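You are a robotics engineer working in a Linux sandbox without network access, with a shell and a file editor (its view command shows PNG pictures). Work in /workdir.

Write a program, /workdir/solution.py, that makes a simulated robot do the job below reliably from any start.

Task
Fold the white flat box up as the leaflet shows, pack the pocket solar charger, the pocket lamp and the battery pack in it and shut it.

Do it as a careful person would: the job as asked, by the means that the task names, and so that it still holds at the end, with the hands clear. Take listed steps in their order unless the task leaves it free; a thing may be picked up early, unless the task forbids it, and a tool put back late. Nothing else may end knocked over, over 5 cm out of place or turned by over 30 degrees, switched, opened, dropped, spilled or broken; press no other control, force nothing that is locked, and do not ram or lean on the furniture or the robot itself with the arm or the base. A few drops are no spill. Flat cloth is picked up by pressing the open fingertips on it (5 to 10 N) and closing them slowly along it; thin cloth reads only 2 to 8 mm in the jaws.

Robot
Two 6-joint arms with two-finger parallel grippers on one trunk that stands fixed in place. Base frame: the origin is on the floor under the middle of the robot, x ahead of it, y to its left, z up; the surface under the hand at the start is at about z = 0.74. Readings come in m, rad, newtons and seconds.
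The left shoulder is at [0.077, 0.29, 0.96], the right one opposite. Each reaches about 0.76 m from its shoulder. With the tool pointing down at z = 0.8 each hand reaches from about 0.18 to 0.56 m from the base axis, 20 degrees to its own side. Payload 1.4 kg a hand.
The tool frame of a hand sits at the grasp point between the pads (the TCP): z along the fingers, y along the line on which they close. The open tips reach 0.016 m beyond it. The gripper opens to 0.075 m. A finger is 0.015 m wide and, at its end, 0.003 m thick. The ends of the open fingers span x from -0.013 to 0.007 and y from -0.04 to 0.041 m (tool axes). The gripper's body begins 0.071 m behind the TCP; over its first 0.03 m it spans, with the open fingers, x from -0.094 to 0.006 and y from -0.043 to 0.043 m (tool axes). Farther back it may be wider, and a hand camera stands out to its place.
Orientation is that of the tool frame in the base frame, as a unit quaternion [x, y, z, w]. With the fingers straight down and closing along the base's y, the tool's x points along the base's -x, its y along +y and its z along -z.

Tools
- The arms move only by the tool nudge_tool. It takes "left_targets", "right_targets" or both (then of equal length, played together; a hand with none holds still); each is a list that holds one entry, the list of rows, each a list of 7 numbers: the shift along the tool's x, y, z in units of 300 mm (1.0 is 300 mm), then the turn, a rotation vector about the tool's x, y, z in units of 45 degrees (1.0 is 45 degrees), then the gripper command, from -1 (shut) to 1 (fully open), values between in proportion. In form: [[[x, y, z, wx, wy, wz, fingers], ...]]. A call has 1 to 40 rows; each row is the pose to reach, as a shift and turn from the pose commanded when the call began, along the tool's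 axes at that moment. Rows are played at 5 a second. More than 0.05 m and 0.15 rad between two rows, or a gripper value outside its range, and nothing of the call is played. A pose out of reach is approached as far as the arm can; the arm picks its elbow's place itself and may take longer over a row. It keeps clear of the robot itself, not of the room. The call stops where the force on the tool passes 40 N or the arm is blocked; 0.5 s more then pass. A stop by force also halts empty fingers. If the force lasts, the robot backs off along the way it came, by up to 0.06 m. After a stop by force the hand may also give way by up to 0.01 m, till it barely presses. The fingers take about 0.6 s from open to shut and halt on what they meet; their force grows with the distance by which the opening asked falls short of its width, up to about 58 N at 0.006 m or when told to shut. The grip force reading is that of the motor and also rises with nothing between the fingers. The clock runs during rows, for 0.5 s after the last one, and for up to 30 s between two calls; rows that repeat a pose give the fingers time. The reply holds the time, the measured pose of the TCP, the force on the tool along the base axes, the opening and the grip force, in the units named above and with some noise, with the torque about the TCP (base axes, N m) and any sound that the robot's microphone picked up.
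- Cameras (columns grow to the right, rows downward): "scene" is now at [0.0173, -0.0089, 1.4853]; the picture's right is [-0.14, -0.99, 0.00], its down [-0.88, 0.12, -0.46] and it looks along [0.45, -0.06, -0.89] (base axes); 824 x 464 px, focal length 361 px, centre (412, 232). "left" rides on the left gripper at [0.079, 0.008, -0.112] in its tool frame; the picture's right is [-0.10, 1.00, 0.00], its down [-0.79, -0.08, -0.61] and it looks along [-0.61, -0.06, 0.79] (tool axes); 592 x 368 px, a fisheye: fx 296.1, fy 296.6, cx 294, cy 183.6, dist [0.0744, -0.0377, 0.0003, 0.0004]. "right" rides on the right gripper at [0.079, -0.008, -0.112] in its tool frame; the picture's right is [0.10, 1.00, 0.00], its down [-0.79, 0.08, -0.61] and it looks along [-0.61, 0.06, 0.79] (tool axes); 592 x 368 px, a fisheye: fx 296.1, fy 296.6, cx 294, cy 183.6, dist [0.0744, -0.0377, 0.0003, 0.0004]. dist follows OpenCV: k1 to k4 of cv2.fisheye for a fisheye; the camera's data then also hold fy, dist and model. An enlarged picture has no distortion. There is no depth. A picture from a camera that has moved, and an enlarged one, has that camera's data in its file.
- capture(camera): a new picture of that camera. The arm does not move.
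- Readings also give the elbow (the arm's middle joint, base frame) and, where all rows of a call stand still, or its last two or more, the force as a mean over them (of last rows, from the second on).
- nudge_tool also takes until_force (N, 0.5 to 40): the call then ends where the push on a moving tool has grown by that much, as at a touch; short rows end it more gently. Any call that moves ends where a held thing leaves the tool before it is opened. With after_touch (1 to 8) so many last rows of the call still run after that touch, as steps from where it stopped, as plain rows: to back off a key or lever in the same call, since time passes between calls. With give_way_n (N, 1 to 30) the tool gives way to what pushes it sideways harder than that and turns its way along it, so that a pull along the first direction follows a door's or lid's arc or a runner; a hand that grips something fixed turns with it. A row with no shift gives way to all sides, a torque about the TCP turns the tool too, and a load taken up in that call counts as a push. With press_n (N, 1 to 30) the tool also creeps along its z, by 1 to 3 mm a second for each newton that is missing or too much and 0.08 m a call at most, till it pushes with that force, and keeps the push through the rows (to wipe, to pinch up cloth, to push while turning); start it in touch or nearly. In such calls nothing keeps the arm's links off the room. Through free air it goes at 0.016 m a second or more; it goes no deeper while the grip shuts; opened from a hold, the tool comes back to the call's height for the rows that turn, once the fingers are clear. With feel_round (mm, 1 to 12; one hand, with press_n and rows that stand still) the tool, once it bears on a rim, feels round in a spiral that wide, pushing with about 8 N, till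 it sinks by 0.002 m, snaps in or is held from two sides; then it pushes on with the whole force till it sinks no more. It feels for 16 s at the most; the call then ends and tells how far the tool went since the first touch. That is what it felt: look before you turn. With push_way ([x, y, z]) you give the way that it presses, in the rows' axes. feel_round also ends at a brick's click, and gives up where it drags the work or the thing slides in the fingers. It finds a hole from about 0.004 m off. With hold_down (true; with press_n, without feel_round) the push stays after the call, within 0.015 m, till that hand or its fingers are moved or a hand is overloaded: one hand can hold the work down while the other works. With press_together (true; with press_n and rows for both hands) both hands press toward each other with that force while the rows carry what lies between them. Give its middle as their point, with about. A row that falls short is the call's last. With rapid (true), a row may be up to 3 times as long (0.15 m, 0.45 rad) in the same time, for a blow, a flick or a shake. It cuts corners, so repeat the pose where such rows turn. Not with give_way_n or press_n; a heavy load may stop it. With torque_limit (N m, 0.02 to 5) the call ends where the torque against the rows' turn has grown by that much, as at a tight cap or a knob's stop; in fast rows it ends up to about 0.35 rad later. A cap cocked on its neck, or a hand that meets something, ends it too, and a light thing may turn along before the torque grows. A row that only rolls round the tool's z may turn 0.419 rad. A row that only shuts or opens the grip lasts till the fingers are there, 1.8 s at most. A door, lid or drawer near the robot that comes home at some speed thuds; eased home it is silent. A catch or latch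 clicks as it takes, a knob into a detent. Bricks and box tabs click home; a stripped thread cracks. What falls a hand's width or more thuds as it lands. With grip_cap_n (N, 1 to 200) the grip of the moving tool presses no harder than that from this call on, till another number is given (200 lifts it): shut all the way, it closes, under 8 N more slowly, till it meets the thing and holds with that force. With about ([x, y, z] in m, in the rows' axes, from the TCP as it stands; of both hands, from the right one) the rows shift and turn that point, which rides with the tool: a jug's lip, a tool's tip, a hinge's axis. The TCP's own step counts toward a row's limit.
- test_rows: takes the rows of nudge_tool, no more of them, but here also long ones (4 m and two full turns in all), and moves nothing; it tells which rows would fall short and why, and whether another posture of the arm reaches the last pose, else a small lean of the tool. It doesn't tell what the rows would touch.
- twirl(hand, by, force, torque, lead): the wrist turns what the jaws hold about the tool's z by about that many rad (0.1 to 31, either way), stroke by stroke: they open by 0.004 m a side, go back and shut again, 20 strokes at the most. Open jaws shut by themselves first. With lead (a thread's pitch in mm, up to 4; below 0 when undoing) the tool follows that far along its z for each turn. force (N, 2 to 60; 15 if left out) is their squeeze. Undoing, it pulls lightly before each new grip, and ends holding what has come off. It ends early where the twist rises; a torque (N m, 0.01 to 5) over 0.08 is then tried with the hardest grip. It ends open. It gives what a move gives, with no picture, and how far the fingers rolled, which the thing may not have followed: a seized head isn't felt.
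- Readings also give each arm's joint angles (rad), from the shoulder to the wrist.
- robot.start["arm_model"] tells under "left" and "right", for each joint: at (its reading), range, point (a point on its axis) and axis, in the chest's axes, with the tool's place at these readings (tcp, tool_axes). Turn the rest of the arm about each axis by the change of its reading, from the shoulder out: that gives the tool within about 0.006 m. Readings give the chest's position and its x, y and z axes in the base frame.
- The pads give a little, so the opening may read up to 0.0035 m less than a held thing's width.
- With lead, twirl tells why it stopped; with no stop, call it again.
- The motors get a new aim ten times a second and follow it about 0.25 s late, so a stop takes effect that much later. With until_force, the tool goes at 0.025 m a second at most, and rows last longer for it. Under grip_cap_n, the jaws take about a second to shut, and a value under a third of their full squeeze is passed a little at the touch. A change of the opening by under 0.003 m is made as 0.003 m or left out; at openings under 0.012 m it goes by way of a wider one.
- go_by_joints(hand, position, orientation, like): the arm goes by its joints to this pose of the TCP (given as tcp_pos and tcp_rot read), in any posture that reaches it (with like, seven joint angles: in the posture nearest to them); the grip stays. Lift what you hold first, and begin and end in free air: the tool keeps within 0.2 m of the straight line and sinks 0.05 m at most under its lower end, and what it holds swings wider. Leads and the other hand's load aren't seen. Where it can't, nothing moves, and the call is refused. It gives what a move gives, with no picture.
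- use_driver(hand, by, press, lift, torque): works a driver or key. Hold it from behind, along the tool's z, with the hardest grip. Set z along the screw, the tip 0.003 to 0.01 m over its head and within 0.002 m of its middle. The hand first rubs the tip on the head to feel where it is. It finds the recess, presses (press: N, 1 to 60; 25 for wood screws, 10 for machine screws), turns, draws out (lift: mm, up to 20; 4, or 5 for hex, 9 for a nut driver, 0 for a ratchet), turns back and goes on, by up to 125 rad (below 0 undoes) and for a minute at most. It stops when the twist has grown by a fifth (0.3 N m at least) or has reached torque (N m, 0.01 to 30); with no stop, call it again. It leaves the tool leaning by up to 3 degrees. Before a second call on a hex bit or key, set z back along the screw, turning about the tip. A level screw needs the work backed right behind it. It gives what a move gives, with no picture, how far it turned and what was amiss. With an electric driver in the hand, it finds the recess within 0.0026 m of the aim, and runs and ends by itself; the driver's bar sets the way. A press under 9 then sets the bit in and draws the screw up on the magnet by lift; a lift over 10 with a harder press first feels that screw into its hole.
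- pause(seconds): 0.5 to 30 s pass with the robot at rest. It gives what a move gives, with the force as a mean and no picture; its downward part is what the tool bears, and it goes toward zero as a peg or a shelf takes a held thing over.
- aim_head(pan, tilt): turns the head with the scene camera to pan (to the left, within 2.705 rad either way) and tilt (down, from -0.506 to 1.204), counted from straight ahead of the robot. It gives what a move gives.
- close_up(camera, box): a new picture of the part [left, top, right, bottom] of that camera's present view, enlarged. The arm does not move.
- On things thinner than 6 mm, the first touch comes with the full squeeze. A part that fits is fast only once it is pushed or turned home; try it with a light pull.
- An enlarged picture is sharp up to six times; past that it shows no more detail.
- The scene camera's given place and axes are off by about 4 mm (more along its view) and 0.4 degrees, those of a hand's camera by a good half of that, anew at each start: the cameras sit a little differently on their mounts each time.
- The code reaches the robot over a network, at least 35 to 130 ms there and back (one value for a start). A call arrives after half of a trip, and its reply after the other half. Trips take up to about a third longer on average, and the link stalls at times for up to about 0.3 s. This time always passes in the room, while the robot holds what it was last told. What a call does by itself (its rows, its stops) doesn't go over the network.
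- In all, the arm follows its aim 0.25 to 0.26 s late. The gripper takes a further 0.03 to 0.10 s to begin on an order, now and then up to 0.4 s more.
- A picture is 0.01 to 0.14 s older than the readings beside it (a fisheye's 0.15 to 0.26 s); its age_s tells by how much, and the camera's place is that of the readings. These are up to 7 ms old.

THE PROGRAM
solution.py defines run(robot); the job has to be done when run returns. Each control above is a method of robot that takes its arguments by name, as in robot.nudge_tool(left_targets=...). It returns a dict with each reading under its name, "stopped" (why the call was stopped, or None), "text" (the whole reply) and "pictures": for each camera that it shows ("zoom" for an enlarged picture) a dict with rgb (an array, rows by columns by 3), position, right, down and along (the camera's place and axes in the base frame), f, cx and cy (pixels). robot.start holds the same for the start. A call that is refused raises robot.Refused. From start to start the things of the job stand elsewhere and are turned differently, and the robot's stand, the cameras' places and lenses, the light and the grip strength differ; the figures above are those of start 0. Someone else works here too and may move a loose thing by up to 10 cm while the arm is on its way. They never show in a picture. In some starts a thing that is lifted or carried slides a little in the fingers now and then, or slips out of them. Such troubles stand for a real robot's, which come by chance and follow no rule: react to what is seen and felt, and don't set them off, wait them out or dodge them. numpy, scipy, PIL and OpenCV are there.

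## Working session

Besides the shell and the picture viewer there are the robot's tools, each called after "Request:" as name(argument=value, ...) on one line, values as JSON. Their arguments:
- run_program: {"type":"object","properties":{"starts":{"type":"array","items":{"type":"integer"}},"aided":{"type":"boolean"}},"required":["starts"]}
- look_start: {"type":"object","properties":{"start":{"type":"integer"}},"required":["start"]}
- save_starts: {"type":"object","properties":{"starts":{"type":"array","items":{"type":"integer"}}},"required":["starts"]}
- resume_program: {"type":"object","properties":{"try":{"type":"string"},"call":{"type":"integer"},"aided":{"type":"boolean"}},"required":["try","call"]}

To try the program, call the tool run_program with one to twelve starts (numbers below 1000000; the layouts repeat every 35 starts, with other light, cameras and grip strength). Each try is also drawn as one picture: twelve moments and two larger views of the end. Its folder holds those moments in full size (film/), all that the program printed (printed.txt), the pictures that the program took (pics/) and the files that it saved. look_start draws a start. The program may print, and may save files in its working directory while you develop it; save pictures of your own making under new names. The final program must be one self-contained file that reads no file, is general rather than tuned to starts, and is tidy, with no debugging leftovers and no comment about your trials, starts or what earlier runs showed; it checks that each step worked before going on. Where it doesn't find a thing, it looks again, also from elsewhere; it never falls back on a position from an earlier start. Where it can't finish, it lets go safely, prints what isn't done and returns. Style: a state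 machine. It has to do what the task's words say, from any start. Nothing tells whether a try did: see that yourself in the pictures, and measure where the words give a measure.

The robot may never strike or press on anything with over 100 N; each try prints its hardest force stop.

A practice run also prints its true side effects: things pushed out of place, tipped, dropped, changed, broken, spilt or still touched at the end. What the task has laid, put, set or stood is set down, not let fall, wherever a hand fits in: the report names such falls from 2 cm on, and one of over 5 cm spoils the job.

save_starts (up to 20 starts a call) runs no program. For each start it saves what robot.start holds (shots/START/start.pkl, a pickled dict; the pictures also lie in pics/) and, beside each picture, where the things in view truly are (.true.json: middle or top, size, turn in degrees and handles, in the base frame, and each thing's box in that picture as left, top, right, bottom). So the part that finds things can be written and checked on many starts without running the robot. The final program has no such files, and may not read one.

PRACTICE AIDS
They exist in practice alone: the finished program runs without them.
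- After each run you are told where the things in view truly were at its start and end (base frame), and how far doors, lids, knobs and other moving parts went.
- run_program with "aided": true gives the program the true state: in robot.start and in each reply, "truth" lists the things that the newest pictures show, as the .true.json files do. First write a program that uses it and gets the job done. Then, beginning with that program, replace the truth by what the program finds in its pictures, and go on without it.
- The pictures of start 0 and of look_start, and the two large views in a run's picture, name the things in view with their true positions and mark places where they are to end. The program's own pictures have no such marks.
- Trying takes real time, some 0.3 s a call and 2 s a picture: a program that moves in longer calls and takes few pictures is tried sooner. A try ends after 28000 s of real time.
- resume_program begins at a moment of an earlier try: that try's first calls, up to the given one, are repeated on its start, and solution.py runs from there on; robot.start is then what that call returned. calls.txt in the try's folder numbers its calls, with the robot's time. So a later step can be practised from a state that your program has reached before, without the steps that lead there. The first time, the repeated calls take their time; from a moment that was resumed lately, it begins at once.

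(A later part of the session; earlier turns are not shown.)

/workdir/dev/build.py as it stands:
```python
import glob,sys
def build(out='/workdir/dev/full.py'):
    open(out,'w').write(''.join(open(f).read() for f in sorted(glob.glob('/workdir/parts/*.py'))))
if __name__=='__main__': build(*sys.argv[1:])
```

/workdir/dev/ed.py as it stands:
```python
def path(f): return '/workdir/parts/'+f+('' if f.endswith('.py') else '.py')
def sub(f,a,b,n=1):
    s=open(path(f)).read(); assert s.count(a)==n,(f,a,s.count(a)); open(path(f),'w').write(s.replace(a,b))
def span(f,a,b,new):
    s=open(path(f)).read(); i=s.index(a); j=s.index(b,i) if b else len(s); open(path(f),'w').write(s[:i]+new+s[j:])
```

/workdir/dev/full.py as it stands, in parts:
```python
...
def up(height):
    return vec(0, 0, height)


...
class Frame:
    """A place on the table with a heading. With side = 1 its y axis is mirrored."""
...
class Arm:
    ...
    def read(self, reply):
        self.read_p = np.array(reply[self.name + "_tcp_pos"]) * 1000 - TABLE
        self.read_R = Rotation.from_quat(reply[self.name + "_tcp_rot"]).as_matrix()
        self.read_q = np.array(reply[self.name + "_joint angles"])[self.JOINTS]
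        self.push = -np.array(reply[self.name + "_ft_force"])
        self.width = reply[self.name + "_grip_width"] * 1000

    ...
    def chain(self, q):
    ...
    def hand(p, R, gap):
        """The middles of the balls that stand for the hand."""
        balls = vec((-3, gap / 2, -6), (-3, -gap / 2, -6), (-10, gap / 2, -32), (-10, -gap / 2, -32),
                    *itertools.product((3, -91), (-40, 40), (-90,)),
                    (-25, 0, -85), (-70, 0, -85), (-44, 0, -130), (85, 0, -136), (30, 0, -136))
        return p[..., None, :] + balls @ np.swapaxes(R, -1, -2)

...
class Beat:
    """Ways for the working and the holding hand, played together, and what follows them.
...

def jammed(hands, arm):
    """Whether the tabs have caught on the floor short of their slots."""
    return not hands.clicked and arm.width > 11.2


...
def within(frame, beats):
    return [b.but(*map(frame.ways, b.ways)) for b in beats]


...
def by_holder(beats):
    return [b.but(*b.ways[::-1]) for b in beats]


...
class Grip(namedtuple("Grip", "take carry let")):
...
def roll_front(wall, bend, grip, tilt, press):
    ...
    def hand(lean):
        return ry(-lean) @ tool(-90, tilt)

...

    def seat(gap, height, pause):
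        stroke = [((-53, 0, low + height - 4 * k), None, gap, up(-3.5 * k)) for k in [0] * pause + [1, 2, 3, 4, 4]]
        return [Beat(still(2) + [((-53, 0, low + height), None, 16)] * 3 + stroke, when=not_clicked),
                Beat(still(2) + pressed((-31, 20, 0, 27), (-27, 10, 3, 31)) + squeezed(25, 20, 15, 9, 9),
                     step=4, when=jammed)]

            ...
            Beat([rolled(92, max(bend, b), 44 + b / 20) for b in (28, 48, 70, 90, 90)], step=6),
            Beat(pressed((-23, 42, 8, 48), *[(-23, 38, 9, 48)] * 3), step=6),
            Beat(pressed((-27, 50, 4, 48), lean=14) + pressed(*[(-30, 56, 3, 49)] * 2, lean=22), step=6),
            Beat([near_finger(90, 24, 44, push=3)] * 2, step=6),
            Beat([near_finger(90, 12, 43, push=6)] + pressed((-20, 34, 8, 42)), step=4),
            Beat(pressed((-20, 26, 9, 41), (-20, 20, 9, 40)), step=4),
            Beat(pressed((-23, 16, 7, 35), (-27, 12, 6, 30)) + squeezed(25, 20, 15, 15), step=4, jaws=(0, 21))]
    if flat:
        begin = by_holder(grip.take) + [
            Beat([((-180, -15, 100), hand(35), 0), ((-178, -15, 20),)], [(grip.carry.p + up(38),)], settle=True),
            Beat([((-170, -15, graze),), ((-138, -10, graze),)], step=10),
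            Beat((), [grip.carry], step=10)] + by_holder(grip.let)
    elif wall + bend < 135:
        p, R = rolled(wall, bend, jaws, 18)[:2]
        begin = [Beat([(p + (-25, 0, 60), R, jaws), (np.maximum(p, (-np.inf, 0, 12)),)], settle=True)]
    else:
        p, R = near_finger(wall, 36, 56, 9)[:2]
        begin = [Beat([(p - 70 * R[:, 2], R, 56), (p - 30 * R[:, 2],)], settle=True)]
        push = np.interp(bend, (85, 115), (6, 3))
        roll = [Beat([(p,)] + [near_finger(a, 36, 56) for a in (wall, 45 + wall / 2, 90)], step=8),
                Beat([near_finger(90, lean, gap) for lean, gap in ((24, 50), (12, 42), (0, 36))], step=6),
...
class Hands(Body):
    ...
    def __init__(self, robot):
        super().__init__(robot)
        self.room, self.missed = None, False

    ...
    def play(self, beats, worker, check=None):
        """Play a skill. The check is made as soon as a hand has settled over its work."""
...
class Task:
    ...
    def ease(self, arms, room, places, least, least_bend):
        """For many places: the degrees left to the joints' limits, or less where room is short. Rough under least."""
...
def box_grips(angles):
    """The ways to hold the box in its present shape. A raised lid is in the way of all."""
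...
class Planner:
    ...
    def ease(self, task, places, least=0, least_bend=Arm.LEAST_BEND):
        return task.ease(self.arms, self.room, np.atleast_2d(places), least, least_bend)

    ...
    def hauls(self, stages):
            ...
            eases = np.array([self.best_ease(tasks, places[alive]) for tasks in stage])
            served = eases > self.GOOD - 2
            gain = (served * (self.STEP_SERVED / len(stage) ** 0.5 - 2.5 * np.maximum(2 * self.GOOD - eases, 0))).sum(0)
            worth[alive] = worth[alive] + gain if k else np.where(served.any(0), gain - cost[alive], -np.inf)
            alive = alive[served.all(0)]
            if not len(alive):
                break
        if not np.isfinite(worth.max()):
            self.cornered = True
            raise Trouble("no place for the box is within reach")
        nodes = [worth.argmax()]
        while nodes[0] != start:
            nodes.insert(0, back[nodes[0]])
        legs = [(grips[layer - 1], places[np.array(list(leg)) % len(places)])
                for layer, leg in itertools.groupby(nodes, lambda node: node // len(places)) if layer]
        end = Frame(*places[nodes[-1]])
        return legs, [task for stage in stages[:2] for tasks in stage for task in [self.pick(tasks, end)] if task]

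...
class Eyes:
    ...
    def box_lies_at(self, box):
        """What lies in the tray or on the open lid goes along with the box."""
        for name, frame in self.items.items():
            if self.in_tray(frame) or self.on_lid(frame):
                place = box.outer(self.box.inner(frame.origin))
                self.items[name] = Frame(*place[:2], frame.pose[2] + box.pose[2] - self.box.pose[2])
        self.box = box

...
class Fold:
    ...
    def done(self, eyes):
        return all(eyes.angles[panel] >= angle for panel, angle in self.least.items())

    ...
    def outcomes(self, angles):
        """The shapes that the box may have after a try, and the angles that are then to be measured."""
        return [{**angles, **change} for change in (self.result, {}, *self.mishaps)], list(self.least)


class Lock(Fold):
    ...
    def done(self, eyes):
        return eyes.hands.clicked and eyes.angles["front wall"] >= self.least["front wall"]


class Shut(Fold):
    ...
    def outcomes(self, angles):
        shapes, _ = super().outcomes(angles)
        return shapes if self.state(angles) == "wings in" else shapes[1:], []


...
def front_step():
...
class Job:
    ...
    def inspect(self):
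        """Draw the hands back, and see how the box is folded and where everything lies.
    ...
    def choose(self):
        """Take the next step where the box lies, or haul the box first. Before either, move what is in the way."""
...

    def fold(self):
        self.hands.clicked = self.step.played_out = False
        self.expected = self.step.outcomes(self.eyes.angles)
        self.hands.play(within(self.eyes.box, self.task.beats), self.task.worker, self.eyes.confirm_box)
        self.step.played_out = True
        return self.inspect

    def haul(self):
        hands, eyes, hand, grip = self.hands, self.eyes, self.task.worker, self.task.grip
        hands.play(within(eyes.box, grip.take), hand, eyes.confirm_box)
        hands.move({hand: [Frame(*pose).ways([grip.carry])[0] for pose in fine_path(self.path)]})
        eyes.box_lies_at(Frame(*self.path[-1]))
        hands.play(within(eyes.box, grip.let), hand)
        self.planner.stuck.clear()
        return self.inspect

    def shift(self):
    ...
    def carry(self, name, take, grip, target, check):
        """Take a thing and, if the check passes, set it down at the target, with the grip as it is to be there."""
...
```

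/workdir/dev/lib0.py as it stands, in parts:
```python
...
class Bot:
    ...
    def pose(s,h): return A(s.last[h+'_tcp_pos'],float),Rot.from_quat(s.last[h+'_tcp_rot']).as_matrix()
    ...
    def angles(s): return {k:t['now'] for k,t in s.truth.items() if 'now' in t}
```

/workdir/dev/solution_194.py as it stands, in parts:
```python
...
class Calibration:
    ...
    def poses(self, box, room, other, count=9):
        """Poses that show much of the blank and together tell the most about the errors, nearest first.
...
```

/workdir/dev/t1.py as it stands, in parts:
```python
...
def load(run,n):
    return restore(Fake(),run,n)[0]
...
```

View /workdir/runs/195_start397/film.png

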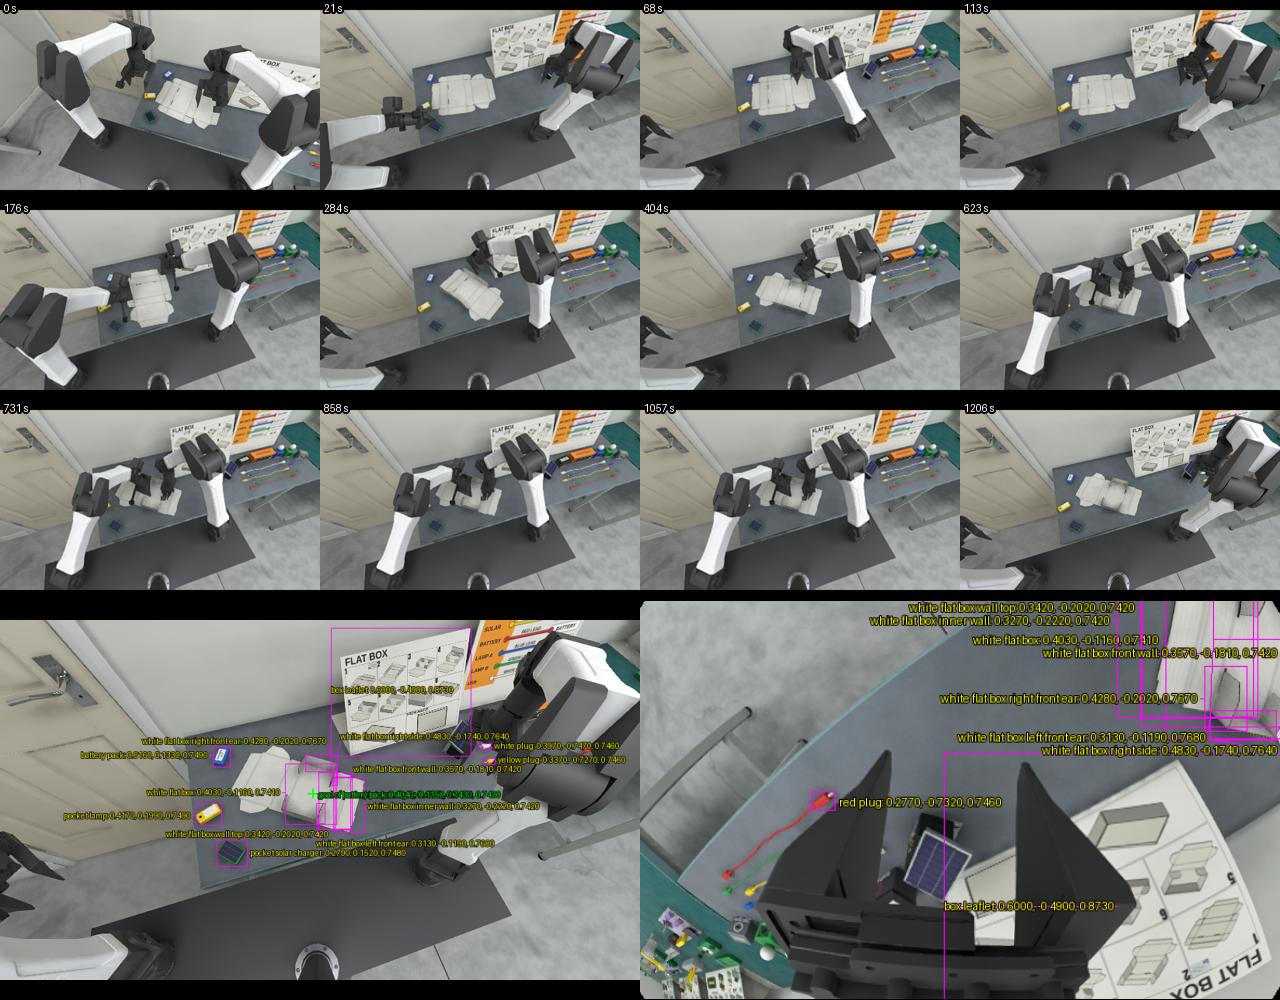

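```bash
cd /workdir; cp -r parts dev/parts_194; cd dev; cat > t0.py <<'EOF'
from ed import *
sub('20_skills','''def jammed(hands, arm):''','''def after_a_vain_try(hands, _):
    return hands.in_vain


def at_first(hands, _):
    return not hands.in_vain


def jammed(hands, arm):''')
sub('20_skills','''    def seat(gap, height, pause):''','''    def scoop(more, when):
        z = graze - 0.7 * more
        return [Beat([((-180 - more, -15, 100), hand(35), 0), ((-178 - more, -15, 20),)],
                     [(grip.carry.p + up(38 + more),)], settle=True, when=when),
                Beat([((-170 - more, -15, z),), ((-138 + more / 2, -10, z),)], step=10, when=when)]

    def seat(gap, height, pause):''')
sub('20_skills','''        begin = by_holder(grip.take) + [
            Beat([((-180, -15, 100), hand(35), 0), ((-178, -15, 20),)], [(grip.carry.p + up(38),)], settle=True),
            Beat([((-170, -15, graze),), ((-138, -10, graze),)], step=10),
            Beat((), [grip.carry], step=10)] + by_holder(grip.let)
''','''        begin = (by_holder(grip.take) + scoop(0, at_first) + scoop(11, after_a_vain_try)
                 + [Beat((), [grip.carry], step=10)] + by_holder(grip.let))
''')
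sub('25_play','''        self.room, self.missed = None, False''','''        self.room, self.missed, self.in_vain = None, False, False''')
span('50_job','''    def fold(self):''','''    def haul(self):''','''    def fold(self):
        """Play a step's skill. After a try that has changed nothing, the next is bolder and favours the other hand."""
        hands, eyes, step, worker = self.hands, self.eyes, self.step, self.task.worker
        before, tasks = dict(eyes.angles), step.tasks(self.planner)
        hands.clicked = step.played_out = False
        self.expected = step.outcomes(eyes.angles)
        hands.play(within(eyes.box, self.task.beats), worker, eyes.confirm_box)
        step.played_out = True
        following = self.inspect()
        hands.in_vain = not step.done(eyes) and all(abs(eyes.angles[panel] - before[panel]) < 8 for panel in step.least)
        if hands.in_vain and box_grips(eyes.angles):
            for task in tasks:
                task.failures += task.worker == worker
        return following

''')
sub('30_plan','''            self.cornered = True
''','''            self.cornered = True
            for task in itertools.chain(*stages[0]):
                task.failures = 0
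''')
EOF
python3 t0.py; cd ..; python3 dev/build.py; awk 'length>120' dev/full.py; cat > dev/t4.py <<'EOF'
import sys; sys.path.insert(0,'/workdir/dev')
import solution_194 as A, full as B, numpy as np, glob, re
a,b=A.front_step().variants((0,0)),B.front_step().variants((0,0))
print(len(a),len(b),all(x.pairs==y.pairs and np.allclose(x.balls,y.balls) for x,y in zip(a,b)))
from t1 import *
run='186_start254'; t=open('/workdir/runs/%s/trace.txt'%run).read()
for m in re.finditer(r'== (li)/([lr])\d+ #(\d+)',t):
    j=load(run,int(m.group(3))); j.hands.play=lambda *a:None; j.inspect=lambda:j.choose
    for k in range(8):
        s=j.choose(); print(s.__name__,j.task.worker,j.hands.in_vain,j.eyes.box.pose.round(),j.planner.ease(j.task,j.eyes.box.pose).round(),flush=True)
        if s.__name__=='fold': s()
        elif s.__name__=='haul': j.eyes.box_lies_at(Frame(*j.path[-1]))
        elif s.__name__=='shift': j.eyes.items[j.item]=j.target
        else: break
    break
EOF
timeout 100 python3 dev/t4.py
```

```text
36 36 False
fold right False [ 414. -124.  121.] [6.]
fold right True [ 414. -124.  121.] [2.]
haul right True [ 414. -124.  121.] [5.]
fold left True [414.  -4. -59.] [8.]
fold left True [414.  -4. -59.] [4.]
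Traceback (most recent call last):
  File "/workdir/dev/t4.py", line 10, in <module>
    s=j.choose(); print(s.__name__,j.task.worker,j.hands.in_vain,j.eyes.box.pose.round(),j.planner.ease(j.task,j.eyes.box.pose).round(),flush=True)
  File "/workdir/dev/full.py", line 2266, in choose
    legs, tasks = planner.hauls([[step.tasks(planner) for step in stage] for stage in stages])
                  ~~~~~~~~~~~~~^^^^^^^^^^^^^^^^^^^^^^^^^^^^^^^^^^^^^^^^^^^^^^^^^^^^^^^^^^^^^^^
  File "/workdir/dev/full.py", line 1550, in hauls
    raise Trouble("no place for the box is within reach")
full.Trouble: no place for the box is within reach
```

```bash
cd /workdir && ls dev | head -80 && diff -r dev/parts_194 parts; cmp solution.py dev/solution_194.py && echo same
```

```text
__pycache__
bg.sh
bot1.py
bot2.py
build.py
c1.py
cal1.py
cal2.py
cal3.py
chk.py
ck
coll.py
core.py
dj.py
dv.py
e1.py
e10.py
e11.py
e12.py
e13.py
e14.py
e15.py
e16.py
e17.py
e18.py
e19.py
e2.py
e20.py
e21.py
e22.py
e23.py
e24.py
e25.py
e26.py
e27.py
e28.py
e29.py
e3.py
e30.py
e31.py
e32.py
e33.py
e34.py
e35.py
e36.py
e37.py
e38.py
e39.py
e4.py
e40.py
e41.py
e42.py
e43.py
e44.py
e45.py
e46.py
e47.py
e48.py
e49.py
e5.py
e50.py
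e51.py
e52.py
e53.py
e54.py
e55.py
e56.py
e57.py
e58.py
e59.py
e6.py
e60.py
e61.py
e62.py
e7.py
e8.py
e9.py
ed.py
fr.py
fric.py
diff -r dev/parts_194/20_skills.py parts/20_skills.py
38a39,46
> def after_a_vain_try(hands, _):
>     return hands.in_vain
> 
> 
> def at_first(hands, _):
>     return not hands.in_vain
> 
> 
238a247,252
>     def scoop(more, when):
>         z = graze - 0.7 * more
>         return [Beat([((-180 - more, -15, 100), hand(35), 0), ((-178 - more, -15, 20),)],
>                      [(grip.carry.p + up(38 + more),)], settle=True, when=when),
>                 Beat([((-170 - more, -15, z),), ((-138 + more / 2, -10, z),)], step=10, when=when)]
> 
260,263c274,275
<         begin = by_holder(grip.take) + [
<             Beat([((-180, -15, 100), hand(35), 0), ((-178, -15, 20),)], [(grip.carry.p + up(38),)], settle=True),
<             Beat([((-170, -15, graze),), ((-138, -10, graze),)], step=10),
<             Beat((), [grip.carry], step=10)] + by_holder(grip.let)
---
>         begin = (by_holder(grip.take) + scoop(0, at_first) + scoop(11, after_a_vain_try)
>                  + [Beat((), [grip.carry], step=10)] + by_holder(grip.let))
diff -r dev/parts_194/25_play.py parts/25_play.py
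23c23
<         self.room, self.missed = None, False
---
>         self.room, self.missed, self.in_vain = None, False, False
diff -r dev/parts_194/30_plan.py parts/30_plan.py
229a230,231
>             for task in itertools.chain(*stages[0]):
>                 task.failures = 0
diff -r dev/parts_194/50_job.py parts/50_job.py
302,306c302,314
<         self.hands.clicked = self.step.played_out = False
<         self.expected = self.step.outcomes(self.eyes.angles)
<         self.hands.play(within(self.eyes.box, self.task.beats), self.task.worker, self.eyes.confirm_box)
<         self.step.played_out = True
<         return self.inspect
---
>         """Play a step's skill. After a try that has changed nothing, the next is bolder and favours the other hand."""
>         hands, eyes, step, worker = self.hands, self.eyes, self.step, self.task.worker
>         before, tasks = dict(eyes.angles), step.tasks(self.planner)
>         hands.clicked = step.played_out = False
>         self.expected = step.outcomes(eyes.angles)
>         hands.play(within(eyes.box, self.task.beats), worker, eyes.confirm_box)
>         step.played_out = True
>         following = self.inspect()
>         hands.in_vain = not step.done(eyes) and all(abs(eyes.angles[panel] - before[panel]) < 8 for panel in step.least)
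>         if hands.in_vain and box_grips(eyes.angles):
>             for task in tasks:
>                 task.failures += task.worker == worker
>         return following
same
```

```bash
cd /workdir && sed -n 225,300p parts/20_skills.py; cat dev/t4.py; grep -n "class Task" -A60 parts/30_plan.py | head -120
```

```text
    def far_finger(p, lean, force, gap):
        return p - (gap / 2 + 1.5) * vec(cosd(lean), 0, sind(lean)), hand(lean), gap, force

    def rolled(a, b, gap, off=0):
        r, push, lean = (np.interp(a + b, (58, 88, 120, 140, 180), along)
                         for along in ((31.5, 24.5, 27, 29, 32), (2.6, 3, 5, 5.5, 6), (30, 30, 26, 24, 4)))
        n = vec(sind(a + b), 0, cosd(a + b))
        p = vec(-56.5 - 48.5 * cosd(a) - r * cosd(a + b), 0, 1.5 + 48.5 * sind(a) + r * sind(a + b))
        return far_finger(p - (2.5 + off) * n, lean, push * n * (off == 0), gap)

    def pressed(*ways, lean=0):
        return [far_finger(vec(u, 0, z), lean, up(-push), gap) for u, z, push, gap in ways]

    def squeezed(*gaps):
        return [((gap / 2 - 58, 0, low), None, gap, up(-5)) for gap in gaps]

    def near_finger(a, lean, gap, off=0, push=0):
        n = vec(sind(a), 0, cosd(a))
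        p = vec(-56.5 - 34 * cosd(a), 0, 1.5 + 34 * sind(a)) - (2 + off) * n
        force = (2.5 + push / 4) * n * (off == 0) - up(push)
        return p + gap / 2 * vec(cosd(lean), 0, sind(lean)), hand(lean), gap, force

    def scoop(more, when):
        z = graze - 0.7 * more
        return [Beat([((-180 - more, -15, 100), hand(35), 0), ((-178 - more, -15, 20),)],
                     [(grip.carry.p + up(38 + more),)], settle=True, when=when),
                Beat([((-170 - more, -15, z),), ((-138 + more / 2, -10, z),)], step=10, when=when)]

    def seat(gap, height, pause):
        stroke = [((-53, 0, low + height - 4 * k), None, gap, up(-3.5 * k)) for k in [0] * pause + [1, 2, 3, 4, 4]]
        return [Beat(still(2) + [((-53, 0, low + height), None, 16)] * 3 + stroke, when=not_clicked),
                Beat(still(2) + pressed((-31, 20, 0, 27), (-27, 10, 3, 31)) + squeezed(25, 20, 15, 9, 9),
                     step=4, when=jammed)]

    floor, holder = vec(12, 0, 3) + 12 * unit(press[:, 0] * (1, 1, 0)), ry(30) @ press
    graze, low = 3 + drop(hand(35), 0), 7 + drop(hand(0), 0)
    flat, jaws = wall + bend < 18, 44 * (rolled(wall, bend, 44, 18)[0][2] > 22)
    rise = [rolled(a, bend, jaws) for a in (12, 24, 36, 48, 58) if a > wall]
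    roll = [Beat(rise or [rolled(wall, bend, jaws)], step=14),
            Beat([rolled(max(wall, 60 + gap / 20), bend, max(gap, jaws)) for gap in (8, 16, 25, 34, 44)]),
            Beat([rolled(max(wall, a), bend, 44) for a in (73, 86)] + [rolled(90, max(bend, 10), 44)], step=8),
            Beat([rolled(92, max(bend, b), 44 + b / 20) for b in (28, 48, 70, 90, 90)], step=6),
            Beat(pressed((-23, 42, 8, 48), *[(-23, 38, 9, 48)] * 3), step=6),
            Beat(pressed((-27, 50, 4, 48), lean=14) + pressed(*[(-30, 56, 3, 49)] * 2, lean=22), step=6),
            Beat([near_finger(90, 24, 44, push=3)] * 2, step=6),
            Beat([near_finger(90, 12, 43, push=6)] + pressed((-20, 34, 8, 42)), step=4),
            Beat(pressed((-20, 26, 9, 41), (-20, 20, 9, 40)), step=4),
            Beat(pressed((-23, 16, 7, 35), (-27, 12, 6, 30)) + squeezed(25, 20, 15, 15), step=4, jaws=(0, 21))]
    if flat:
        begin = (by_holder(grip.take) + scoop(0, at_first) + scoop(11, after_a_vain_try)
                 + [Beat((), [grip.carry], step=10)] + by_holder(grip.let))
    elif wall + bend < 135:
        p, R = rolled(wall, bend, jaws, 18)[:2]
        begin = [Beat([(p + (-25, 0, 60), R, jaws), (np.maximum(p, (-np.inf, 0, 12)),)], settle=True)]
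    else:
        p, R = near_finger(wall, 36, 56, 9)[:2]
        begin = [Beat([(p - 70 * R[:, 2], R, 56), (p - 30 * R[:, 2],)], settle=True)]
        push = np.interp(bend, (85, 115), (6, 3))
        roll = [Beat([(p,)] + [near_finger(a, 36, 56) for a in (wall, 45 + wall / 2, 90)], step=8),
                Beat([near_finger(90, lean, gap) for lean, gap in ((24, 50), (12, 42), (0, 36))], step=6),
                Beat(pressed((-25, 32, push, 34), (-29, 27, push, 30)), step=4),
                Beat(pressed((-35, 22, push + 1, 24), (-40, 17, push + 2, 19)), step=4),
                Beat(squeezed(15, 15), step=4, jaws=(0, 21))]
    return begin + within(Frame(5 * flat, 0, 0), [
        Beat((), [(floor + (15, 0, 85), holder, 0), (floor + up(10),)], settle=not flat),
        Beat((), [(floor,), (floor, None, 0, (-4, 0, -20))], step=4),
        *roll,
        *[beat for stroke in SEATING_STROKES for beat in seat(*stroke)],
        Beat(still(2) + [((-53, 0, low + 8), None, 24)] * 3 + [((-53, 0, 80),)]),
        Beat((), [(floor,), (floor + (20, 0, 90),)], leave=True),
        *press_front(0, tool(-90 + 50 * np.sign(tilt), tilt), 25, clicked)])


def press_front(v, R, height=50, when=None):
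    """Press on the top of the locked front wall, which sinks its tabs fully into their slots."""
    edge = vec(-49, v, 49)
import sys; sys.path.insert(0,'/workdir/dev')
import solution_194 as A, full as B, numpy as np, glob, re
a,b=A.front_step().variants((0,0)),B.front_step().variants((0,0))
print(len(a),len(b),all(x.pairs==y.pairs and np.allclose(x.balls,y.balls) for x,y in zip(a,b)))
from t1 import *
run='186_start254'; t=open('/workdir/runs/%s/trace.txt'%run).read()
for m in re.finditer(r'== (li)/([lr])\d+ #(\d+)',t):
    j=load(run,int(m.group(3))); j.hands.play=lambda *a:None; j.inspect=lambda:j.choose
    for k in range(8):
        s=j.choose(); print(s.__name__,j.task.worker,j.hands.in_vain,j.eyes.box.pose.round(),j.planner.ease(j.task,j.eyes.box.pose).round(),flush=True)
        if s.__name__=='fold': s()
        elif s.__name__=='haul': j.eyes.box_lies_at(Frame(*j.path[-1]))
        elif s.__name__=='shift': j.eyes.items[j.item]=j.target
        else: break
    break
10:class Task:
11-    """A skill given to one hand, with the poses that stand for it when places are compared."""
12-
13-    def __init__(self, beats, worker, grip=None):
14-        self.beats, self.worker, self.grip, self.failures = beats, worker, grip, 0
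15-        self.hands = (worker, OTHER[worker])
16-        self.poses, self.pairs = ([], []), set()
17-        last, index = [Way(), Way()], [None, None]
18-        for beat in beats:
19-            for i in range(max(map(len, beat.ways))):
20-                for role, ways in enumerate(beat.ways):
21-                    if i < len(ways):
22-                        last[role] = follow(last[role], ways[i])
23-                        index[role] = self.keep(role, last[role])
24-                if None not in index:
25-                    self.pairs.add(tuple(index))
26-            if beat.leave:
27-                index[0 if beat.ways[0] else 1] = None
28-        self.balls = np.concatenate([solid(Arm.hand(*way[:3]), Arm.RADII[:Arm.HAND]) for way in sum(self.poses, [])])
29-
30-    def keep(self, role, way):
31-        for i, known in enumerate(self.poses[role]):
32-            if np.linalg.norm(known.p - way.p) < 14 and np.trace(known.R.T @ way.R) > 1 + 2 * cosd(7):
33-                if np.linalg.norm(way.force) > np.linalg.norm(known.force):
34-                    self.poses[role][i] = known._replace(force=way.force)
35-                return i
36-        self.poses[role].append(way)
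37-        return len(self.poses[role]) - 1
38-
39-    def gap_to(self, places, points):
40-        """For many places: the least room between the hands and some points."""
41-        return (KDTree(points).query(placed(np.atleast_2d(places), self.balls[:, :3]))[0] - self.balls[:, 3]).min(1)
42-
43-    def low_balls(self, frame):
44-        low = self.balls[self.balls[:, 2] - self.balls[:, 3] < 26]
45-        return solid(frame.outer(low[:, :3]), low[:, 3])
46-
47-    def ease(self, arms, room, places, least, least_bend):
48-        """For many places: the degrees left to the joints' limits, or less where room is short. Rough under least."""
49-        ease, alive, spin = np.full(len(places), 20.0), np.arange(len(places)), spins(places)
50-
51-        def tip(way):
52-            return spin[alive] @ way.p + places[alive] * (1, 1, 0), spin[alive] @ way.R
53-
54-        def joints(role, way):
55-            return arms[self.hands[role]].posture(*tip(way), least_bend)[1]
56-
57-        def figure(role, way):
58-            arm, pose = arms[self.hands[role]], tip(way)
59-            return arm.balls(*pose, way.gap, arm.posture(*pose)[2])
60-
61-        def elbow_room(role, way):
62-            balls = figure(role, way)
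63-            space = room.clearance(balls, np.linalg.norm(way.force))
64-            if way.force[2] < -2.5:
65-                space = np.minimum(space, lookup(room.inside, balls[:, :2]).min(1) - 3)
66-            return space / 2
67-
68-        def between_arms(a, b):
69-            return apart(figure(0, self.poses[0][a]), figure(1, self.poses[1][b])) / 2 - 3
70-
```

```bash
cd /workdir && python3 dev/build.py && cat > dev/t5.py <<'E'
import sys; sys.path.insert(0,'/workdir/dev')
import solution_194 as A, full as B, numpy as np
a,b=A.front_step().variants((0,0)),B.front_step().variants((0,0))
for x,y in list(zip(a,b))[:2]:
    print(len(x.poses[0]),len(y.poses[0]),len(x.poses[1]),len(y.poses[1]),len(x.pairs),len(y.pairs))
    for r in (0,1):
        print([w.p.round().tolist() for w in x.poses[r][:8]]); print([w.p.round().tolist() for w in y.poses[r][:8]])
E
cd dev && timeout 60 python3 t5.py
```

```text
22 22 5 6 24 28
[[-180.0, -15.0, 100.0], [-178.0, -15.0, 20.0], [-170.0, -15.0, 6.0], [-138.0, -10.0, 6.0], [-132.0, 0.0, 15.0], [-127.0, 0.0, 31.0], [-119.0, 0.0, 46.0], [-108.0, 0.0, 59.0]]
[[-180.0, -15.0, 100.0], [-178.0, -15.0, 20.0], [-170.0, -15.0, 6.0], [-138.0, -10.0, 6.0], [-132.0, 0.0, 15.0], [-127.0, 0.0, 31.0], [-119.0, 0.0, 46.0], [-108.0, 0.0, 59.0]]
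[[20.0, -97.0, 97.0], [20.0, -97.0, 59.0], [20.0, -97.0, 27.0], [32.0, -12.0, 88.0], [17.0, -12.0, 13.0]]
[[20.0, -97.0, 97.0], [20.0, -97.0, 59.0], [20.0, -97.0, 27.0], [20.0, -97.0, 78.0], [32.0, -12.0, 88.0], [17.0, -12.0, 13.0]]
22 22 5 6 24 28
[[-180.0, -15.0, 100.0], [-178.0, -15.0, 20.0], [-170.0, -15.0, 6.0], [-138.0, -10.0, 6.0], [-132.0, 0.0, 15.0], [-127.0, 0.0, 31.0], [-119.0, 0.0, 46.0], [-108.0, 0.0, 59.0]]
[[-180.0, -15.0, 100.0], [-178.0, -15.0, 20.0], [-170.0, -15.0, 6.0], [-138.0, -10.0, 6.0], [-132.0, 0.0, 15.0], [-127.0, 0.0, 31.0], [-119.0, 0.0, 46.0], [-108.0, 0.0, 59.0]]
[[20.0, -97.0, 97.0], [20.0, -97.0, 59.0], [20.0, -97.0, 27.0], [32.0, -12.0, 88.0], [17.0, -12.0, 13.0]]
[[20.0, -97.0, 97.0], [20.0, -97.0, 59.0], [20.0, -97.0, 27.0], [20.0, -97.0, 78.0], [32.0, -12.0, 88.0], [17.0, -12.0, 13.0]]
```

```bash
cd /workdir && python3 dev/build.py solution.py && python3 -c "import solution" && cp solution.py dev/solution_196.py && rm -rf dev/parts_196 && cp -r parts dev/parts_196 && wc solution.py
```

```text
  2357  14293 116533 solution.py
```

Request:
run_program(starts=[397,432,420,421,422,423,425,426,427,431,439,441])

```text
start 397: the program ran to its end; ended at 1427 s after 674 calls; force stops 4, the hardest at 48 N; side effects: none; picture: runs/196_start397/film.png
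truly, at the start (base frame, m): white flat box middle [0.457, -0.005, 0.741], turned 171.0 degrees; pocket solar charger middle [0.279, 0.152, 0.748], turned 134.0 degrees; white flat box inside top [0.457, -0.007, 0.743], turned 171.0 degrees; pocket lamp middle [0.417, 0.199, 0.749], turned -160.0 degrees; battery pack middle [0.616, 0.133, 0.749], turned 63.0 degrees; white flat box right lid wing middle [0.326, -0.142, 0.741], turned to 0.0 degrees (shut 90.0, open 0.0); white flat box right back ear middle [0.327, -0.064, 0.741], turned to 0.0 degrees (shut 90.0, open 0.0); white flat box lid middle [0.433, -0.157, 0.741], turned to -0.0 degrees (shut 90.0, open 0.0); white flat box back wall middle [0.445, -0.084, 0.741], turned to -0.0 degrees (shut 90.0, open 0.0); white flat box right side middle [0.34, 0.014, 0.741], turned to 0.0 degrees (shut 90.0, open 0.0); white flat box lid flap middle [0.422, -0.225, 0.741], turned to 0.0 degrees (shut 90.0, open 0.0); white flat box right front ear middle [0.353, 0.094, 0.741], turned to -0.0 degrees (shut 90.0, open 0.0); white flat box inner wall middle [0.478, 0.124, 0.741], turned to -0.0 degrees (shut 90.0, open 0.0); white flat box wall top middle [0.474, 0.099, 0.741], turned to -0.0 degrees (shut 90.0, open 0.0); white flat box left lid wing middle [0.539, -0.176, 0.741], turned to 0.0 degrees (shut 90.0, open 0.0); white flat box front wall middle [0.47, 0.073, 0.741], turned to -0.0 degrees (shut 90.0, open 0.0)
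truly, at the end (base frame, m): white flat box middle [0.35, -0.046, 0.741], turned -167.0 degrees; pocket solar charger middle [0.302, -0.066, 0.751], turned -167.0 degrees; white flat box inside top [0.35, -0.048, 0.743], turned -167.0 degrees; pocket lamp middle [0.356, -0.051, 0.752], turned -166.0 degrees; battery pack middle [0.406, -0.037, 0.752], turned 13.0 degrees; red plug middle [0.277, -0.732, 0.746], turned 0.0 degrees; yellow plug middle [0.337, -0.727, 0.746], turned 0.0 degrees; box leaflet middle [0.599, -0.494, 0.873], turned -87.0 degrees; green plug middle [0.307, -0.797, 0.746], turned 0.0 degrees; white flat box right back ear middle [0.291, -0.114, 0.764], turned to 89.3 degrees (shut 90.0, open 0.0); white flat box back wall middle [0.362, -0.102, 0.764], turned to 87.2 degrees (shut 90.0, open 0.0); white flat box right lid wing middle [0.26, -0.071, 0.77], turned to 87.4 degrees (shut 90.0, open 0.0); white flat box right side middle [0.255, -0.067, 0.764], turned to 89.1 degrees (shut 90.0, open 0.0)
truly, parts that move: white flat box right lid wing turns from 90 (shut) to 0 (open) degrees: 0 at the start, 0 to 101.3 on the way, 87.4 at the end; white flat box right back ear turns from 90 (shut) to 0 (open) degrees: 0 at the start, -21.8 to 151.8 on the way, 89.3 at the end; white flat box lid turns from 90 (shut) to 0 (open) degrees: -0 at the start, -3.3 to 92.8 on the way, 92.8 at the end; white flat box back wall turns from 90 (shut) to 0 (open) degrees: -0 at the start, -4.2 to 90.6 on the way, 87.2 at the end; white flat box right side turns from 90 (shut) to 0 (open) degrees: 0 at the start, -0.8 to 144 on the way, 89.1 at the end; white flat box lid flap turns from 90 (shut) to 0 (open) degrees: 0 at the start, 0 to 138.6 on the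 way, 86.7 at the end; white flat box right front ear turns from 90 (shut) to 0 (open) degrees: -0 at the start, -21.9 to 152.1 on the way, 89.6 at the end; white flat box inner wall turns from 90 (shut) to 0 (open) degrees: -0 at the start, -0 to 107.5 on the way, 89.9 at the end
While in 'fold': the left jaws read 35.7 mm.
While in 'fold': the left jaws read 35.7 mm.
While in 'fold': stopped in row 6 (left hand): the force on the tool passed its limit at 46 N (the readings are from after the stop); the commanded pose is now the measured one.
While in 'fold': stopped in row 5 (left hand): the force on the tool passed its limit at 44 N (the readings are from after the stop); the commanded pose is now the measured one.
While in 'pack': the right jaws read 43.0 mm.
While in 'pack': the battery pack seems to have been moved.
The box is folded, packed and shut.

start 432: the program ran to its end; ended at 1075 s after 529 calls; force stops 1, the hardest at 40 N; side effects: none; picture: runs/196_start432/film.png
truly, at the start (base frame, m): white flat box middle [0.457, -0.005, 0.741], turned 171.0 degrees; pocket solar charger middle [0.279, 0.152, 0.748], turned 134.0 degrees; white flat box inside top [0.457, -0.007, 0.743], turned 171.0 degrees; pocket lamp middle [0.417, 0.199, 0.749], turned -160.0 degrees; battery pack middle [0.616, 0.133, 0.749], turned 63.0 degrees; white flat box right back ear middle [0.327, -0.064, 0.741], turned to 0.0 degrees (shut 90.0, open 0.0); white flat box right lid wing middle [0.326, -0.142, 0.741], turned to 0.0 degrees (shut 90.0, open 0.0); white flat box right side middle [0.34, 0.014, 0.741], turned to 0.0 degrees (shut 90.0, open 0.0); white flat box back wall middle [0.445, -0.083, 0.741], turned to -0.0 degrees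 (shut 90.0, open 0.0); white flat box lid middle [0.433, -0.156, 0.741], turned to -0.0 degrees (shut 90.0, open 0.0); white flat box lid flap middle [0.422, -0.225, 0.741], turned to 0.0 degrees (shut 90.0, open 0.0); white flat box right front ear middle [0.353, 0.094, 0.741], turned to -0.0 degrees (shut 90.0, open 0.0); white flat box front wall middle [0.47, 0.073, 0.741], turned to -0.0 degrees (shut 90.0, open 0.0); white flat box left lid wing middle [0.539, -0.176, 0.741], turned to 0.0 degrees (shut 90.0, open 0.0); white flat box left back ear middle [0.562, -0.102, 0.741], turned to 0.0 degrees (shut 90.0, open 0.0); white flat box wall top middle [0.474, 0.099, 0.741], turned to -0.0 degrees (shut 90.0, open 0.0)
truly, at the end (base frame, m): white flat box middle [0.389, 0.117, 0.741], turned -142.0 degrees; pocket solar charger middle [0.352, 0.082, 0.751], turned -142.0 degrees; white flat box inside top [0.39, 0.115, 0.743], turned -142.0 degrees; pocket lamp middle [0.392, 0.12, 0.752], turned -142.0 degrees; battery pack middle [0.436, 0.147, 0.752], turned -141.0 degrees; red plug middle [0.277, -0.732, 0.746], turned 0.0 degrees; white flat box wall top middle [0.355, 0.159, 0.786], turned to 91.7 degrees (shut 90.0, open 0.0); box leaflet middle [0.6, -0.49, 0.873], turned -88.0 degrees; white flat box front wall middle [0.353, 0.161, 0.764], turned to 89.4 degrees (shut 90.0, open 0.0); white flat box inner wall middle [0.358, 0.156, 0.764], turned to 87.4 degrees (shut 90.0, open 0.0); white flat box lid flap middle [0.36, 0.153, 0.762], turned to 85.6 degrees (shut 90.0, open 0.0); green plug middle [0.307, -0.797, 0.746], turned 0.0 degrees; white flat box right front ear middle [0.302, 0.117, 0.764], turned to 89.6 degrees (shut 90.0, open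 0.0); white flat box left side middle [0.464, 0.177, 0.764], turned to 89.7 degrees (shut 90.0, open 0.0); white flat box left lid wing middle [0.464, 0.171, 0.767], turned to 87.6 degrees (shut 90.0, open 0.0); white flat box lid middle [0.392, 0.112, 0.784], turned to 94.3 degrees (shut 90.0, open 0.0)
truly, parts that move: white flat box right back ear turns from 90 (shut) to 0 (open) degrees: 0 at the start, -24.2 to 151.6 on the way, 92.4 at the end; white flat box right lid wing turns from 90 (shut) to 0 (open) degrees: 0 at the start, 0 to 102 on the way, 87.6 at the end; white flat box right side turns from 90 (shut) to 0 (open) degrees: 0 at the start, -1.6 to 144.9 on the way, 89.8 at the end; white flat box back wall turns from 90 (shut) to 0 (open) degrees: -0 at the start, -4.9 to 90.6 on the way, 89 at the end; white flat box lid turns from 90 (shut) to 0 (open) degrees: -0 at the start, -6.2 to 94.3 on the way, 94.3 at the end; white flat box lid flap turns from 90 (shut) to 0 (open) degrees: 0 at the start, 0 to 139.4 on the way, 85.6 at the end; white flat box right front ear turns from 90 (shut) to 0 (open) degrees: -0 at the start, -24.2 to 151.1 on the way, 89.6 at the end; white flat box front wall turns from 90 (shut) to 0 (open) degrees: -0 at the start, -0 to 90.6 on the way, 89.4 at the end
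While in 'haul': the right jaws read 35.9 mm.
While in 'shift': the solar charger seems to have been moved.
The box is folded, packed and shut.

start 420: the program ran to its end; ended at 1041 s after 499 calls; force stops 0; side effects: none; picture: runs/196_start420/film.png
truly, at the start (base frame, m): white flat box middle [0.402, -0.12, 0.741], turned -92.0 degrees; pocket solar charger middle [0.283, 0.058, 0.748], turned -95.0 degrees; white flat box inside top [0.403, -0.12, 0.743], turned -92.0 degrees; pocket lamp middle [0.39, 0.094, 0.749], turned -91.0 degrees; battery pack middle [0.571, 0.057, 0.749], turned -32.0 degrees; white flat box left front ear middle [0.325, 0.003, 0.741], turned to -0.0 degrees (shut 90.0, open 0.0); white flat box wall top middle [0.297, -0.115, 0.741], turned to -0.0 degrees (shut 90.0, open 0.0); white flat box inner wall middle [0.271, -0.114, 0.741], turned to -0.0 degrees (shut 90.0, open 0.0); white flat box front wall middle [0.322, -0.116, 0.741], turned to -0.0 degrees (shut 90.0, open 0.0); white flat box left side middle [0.407, -0.001, 0.741], turned to 0.0 degrees (shut 90.0, open 0.0); white flat box right front ear middle [0.315, -0.235, 0.741], turned to -0.0 degrees (shut 90.0, open 0.0); white flat box right side middle [0.397, -0.239, 0.741], turned to 0.0 degrees (shut 90.0, open 0.0); white flat box left back ear middle [0.485, -0.004, 0.741], turned to 0.0 degrees (shut 90.0, open 0.0); white flat box back wall middle [0.481, -0.123, 0.741], turned to -0.0 degrees (shut 90.0, open 0.0); white flat box right back ear middle [0.475, -0.242, 0.741], turned to 0.0 degrees (shut 90.0, open 0.0); white flat box left lid wing middle [0.562, -0.018, 0.741], turned to 0.0 degrees (shut 90.0, open 0.0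)
truly, at the end (base frame, m): white flat box middle [0.416, -0.109, 0.741], turned -171.0 degrees; pocket solar charger middle [0.364, -0.12, 0.751], turned 9.0 degrees; white flat box inside top [0.416, -0.11, 0.743], turned -171.0 degrees; pocket lamp middle [0.422, -0.112, 0.752], turned 9.0 degrees; white flat box right back ear middle [0.353, -0.172, 0.764], turned to 89.7 degrees (shut 90.0, open 0.0); white flat box right lid wing middle [0.325, -0.127, 0.77], turned to 87.5 degrees (shut 90.0, open 0.0); white flat box right side middle [0.32, -0.124, 0.764], turned to 89.2 degrees (shut 90.0, open 0.0); white flat box back wall middle [0.425, -0.165, 0.764], turned to 87.5 degrees (shut 90.0, open 0.0); box leaflet middle [0.623, -0.565, 0.873], turned -95.0 degrees; red plug middle [0.277, -0.832, 0.746], turned 0.0 degrees; white flat box lid middle [0.417, -0.115, 0.786], turned to 93.0 degrees (shut 90.0, open 0.0); white flat box right front ear middle [0.34, -0.066, 0.764], turned to 89.6 degrees (shut 90.0, open 0.0)
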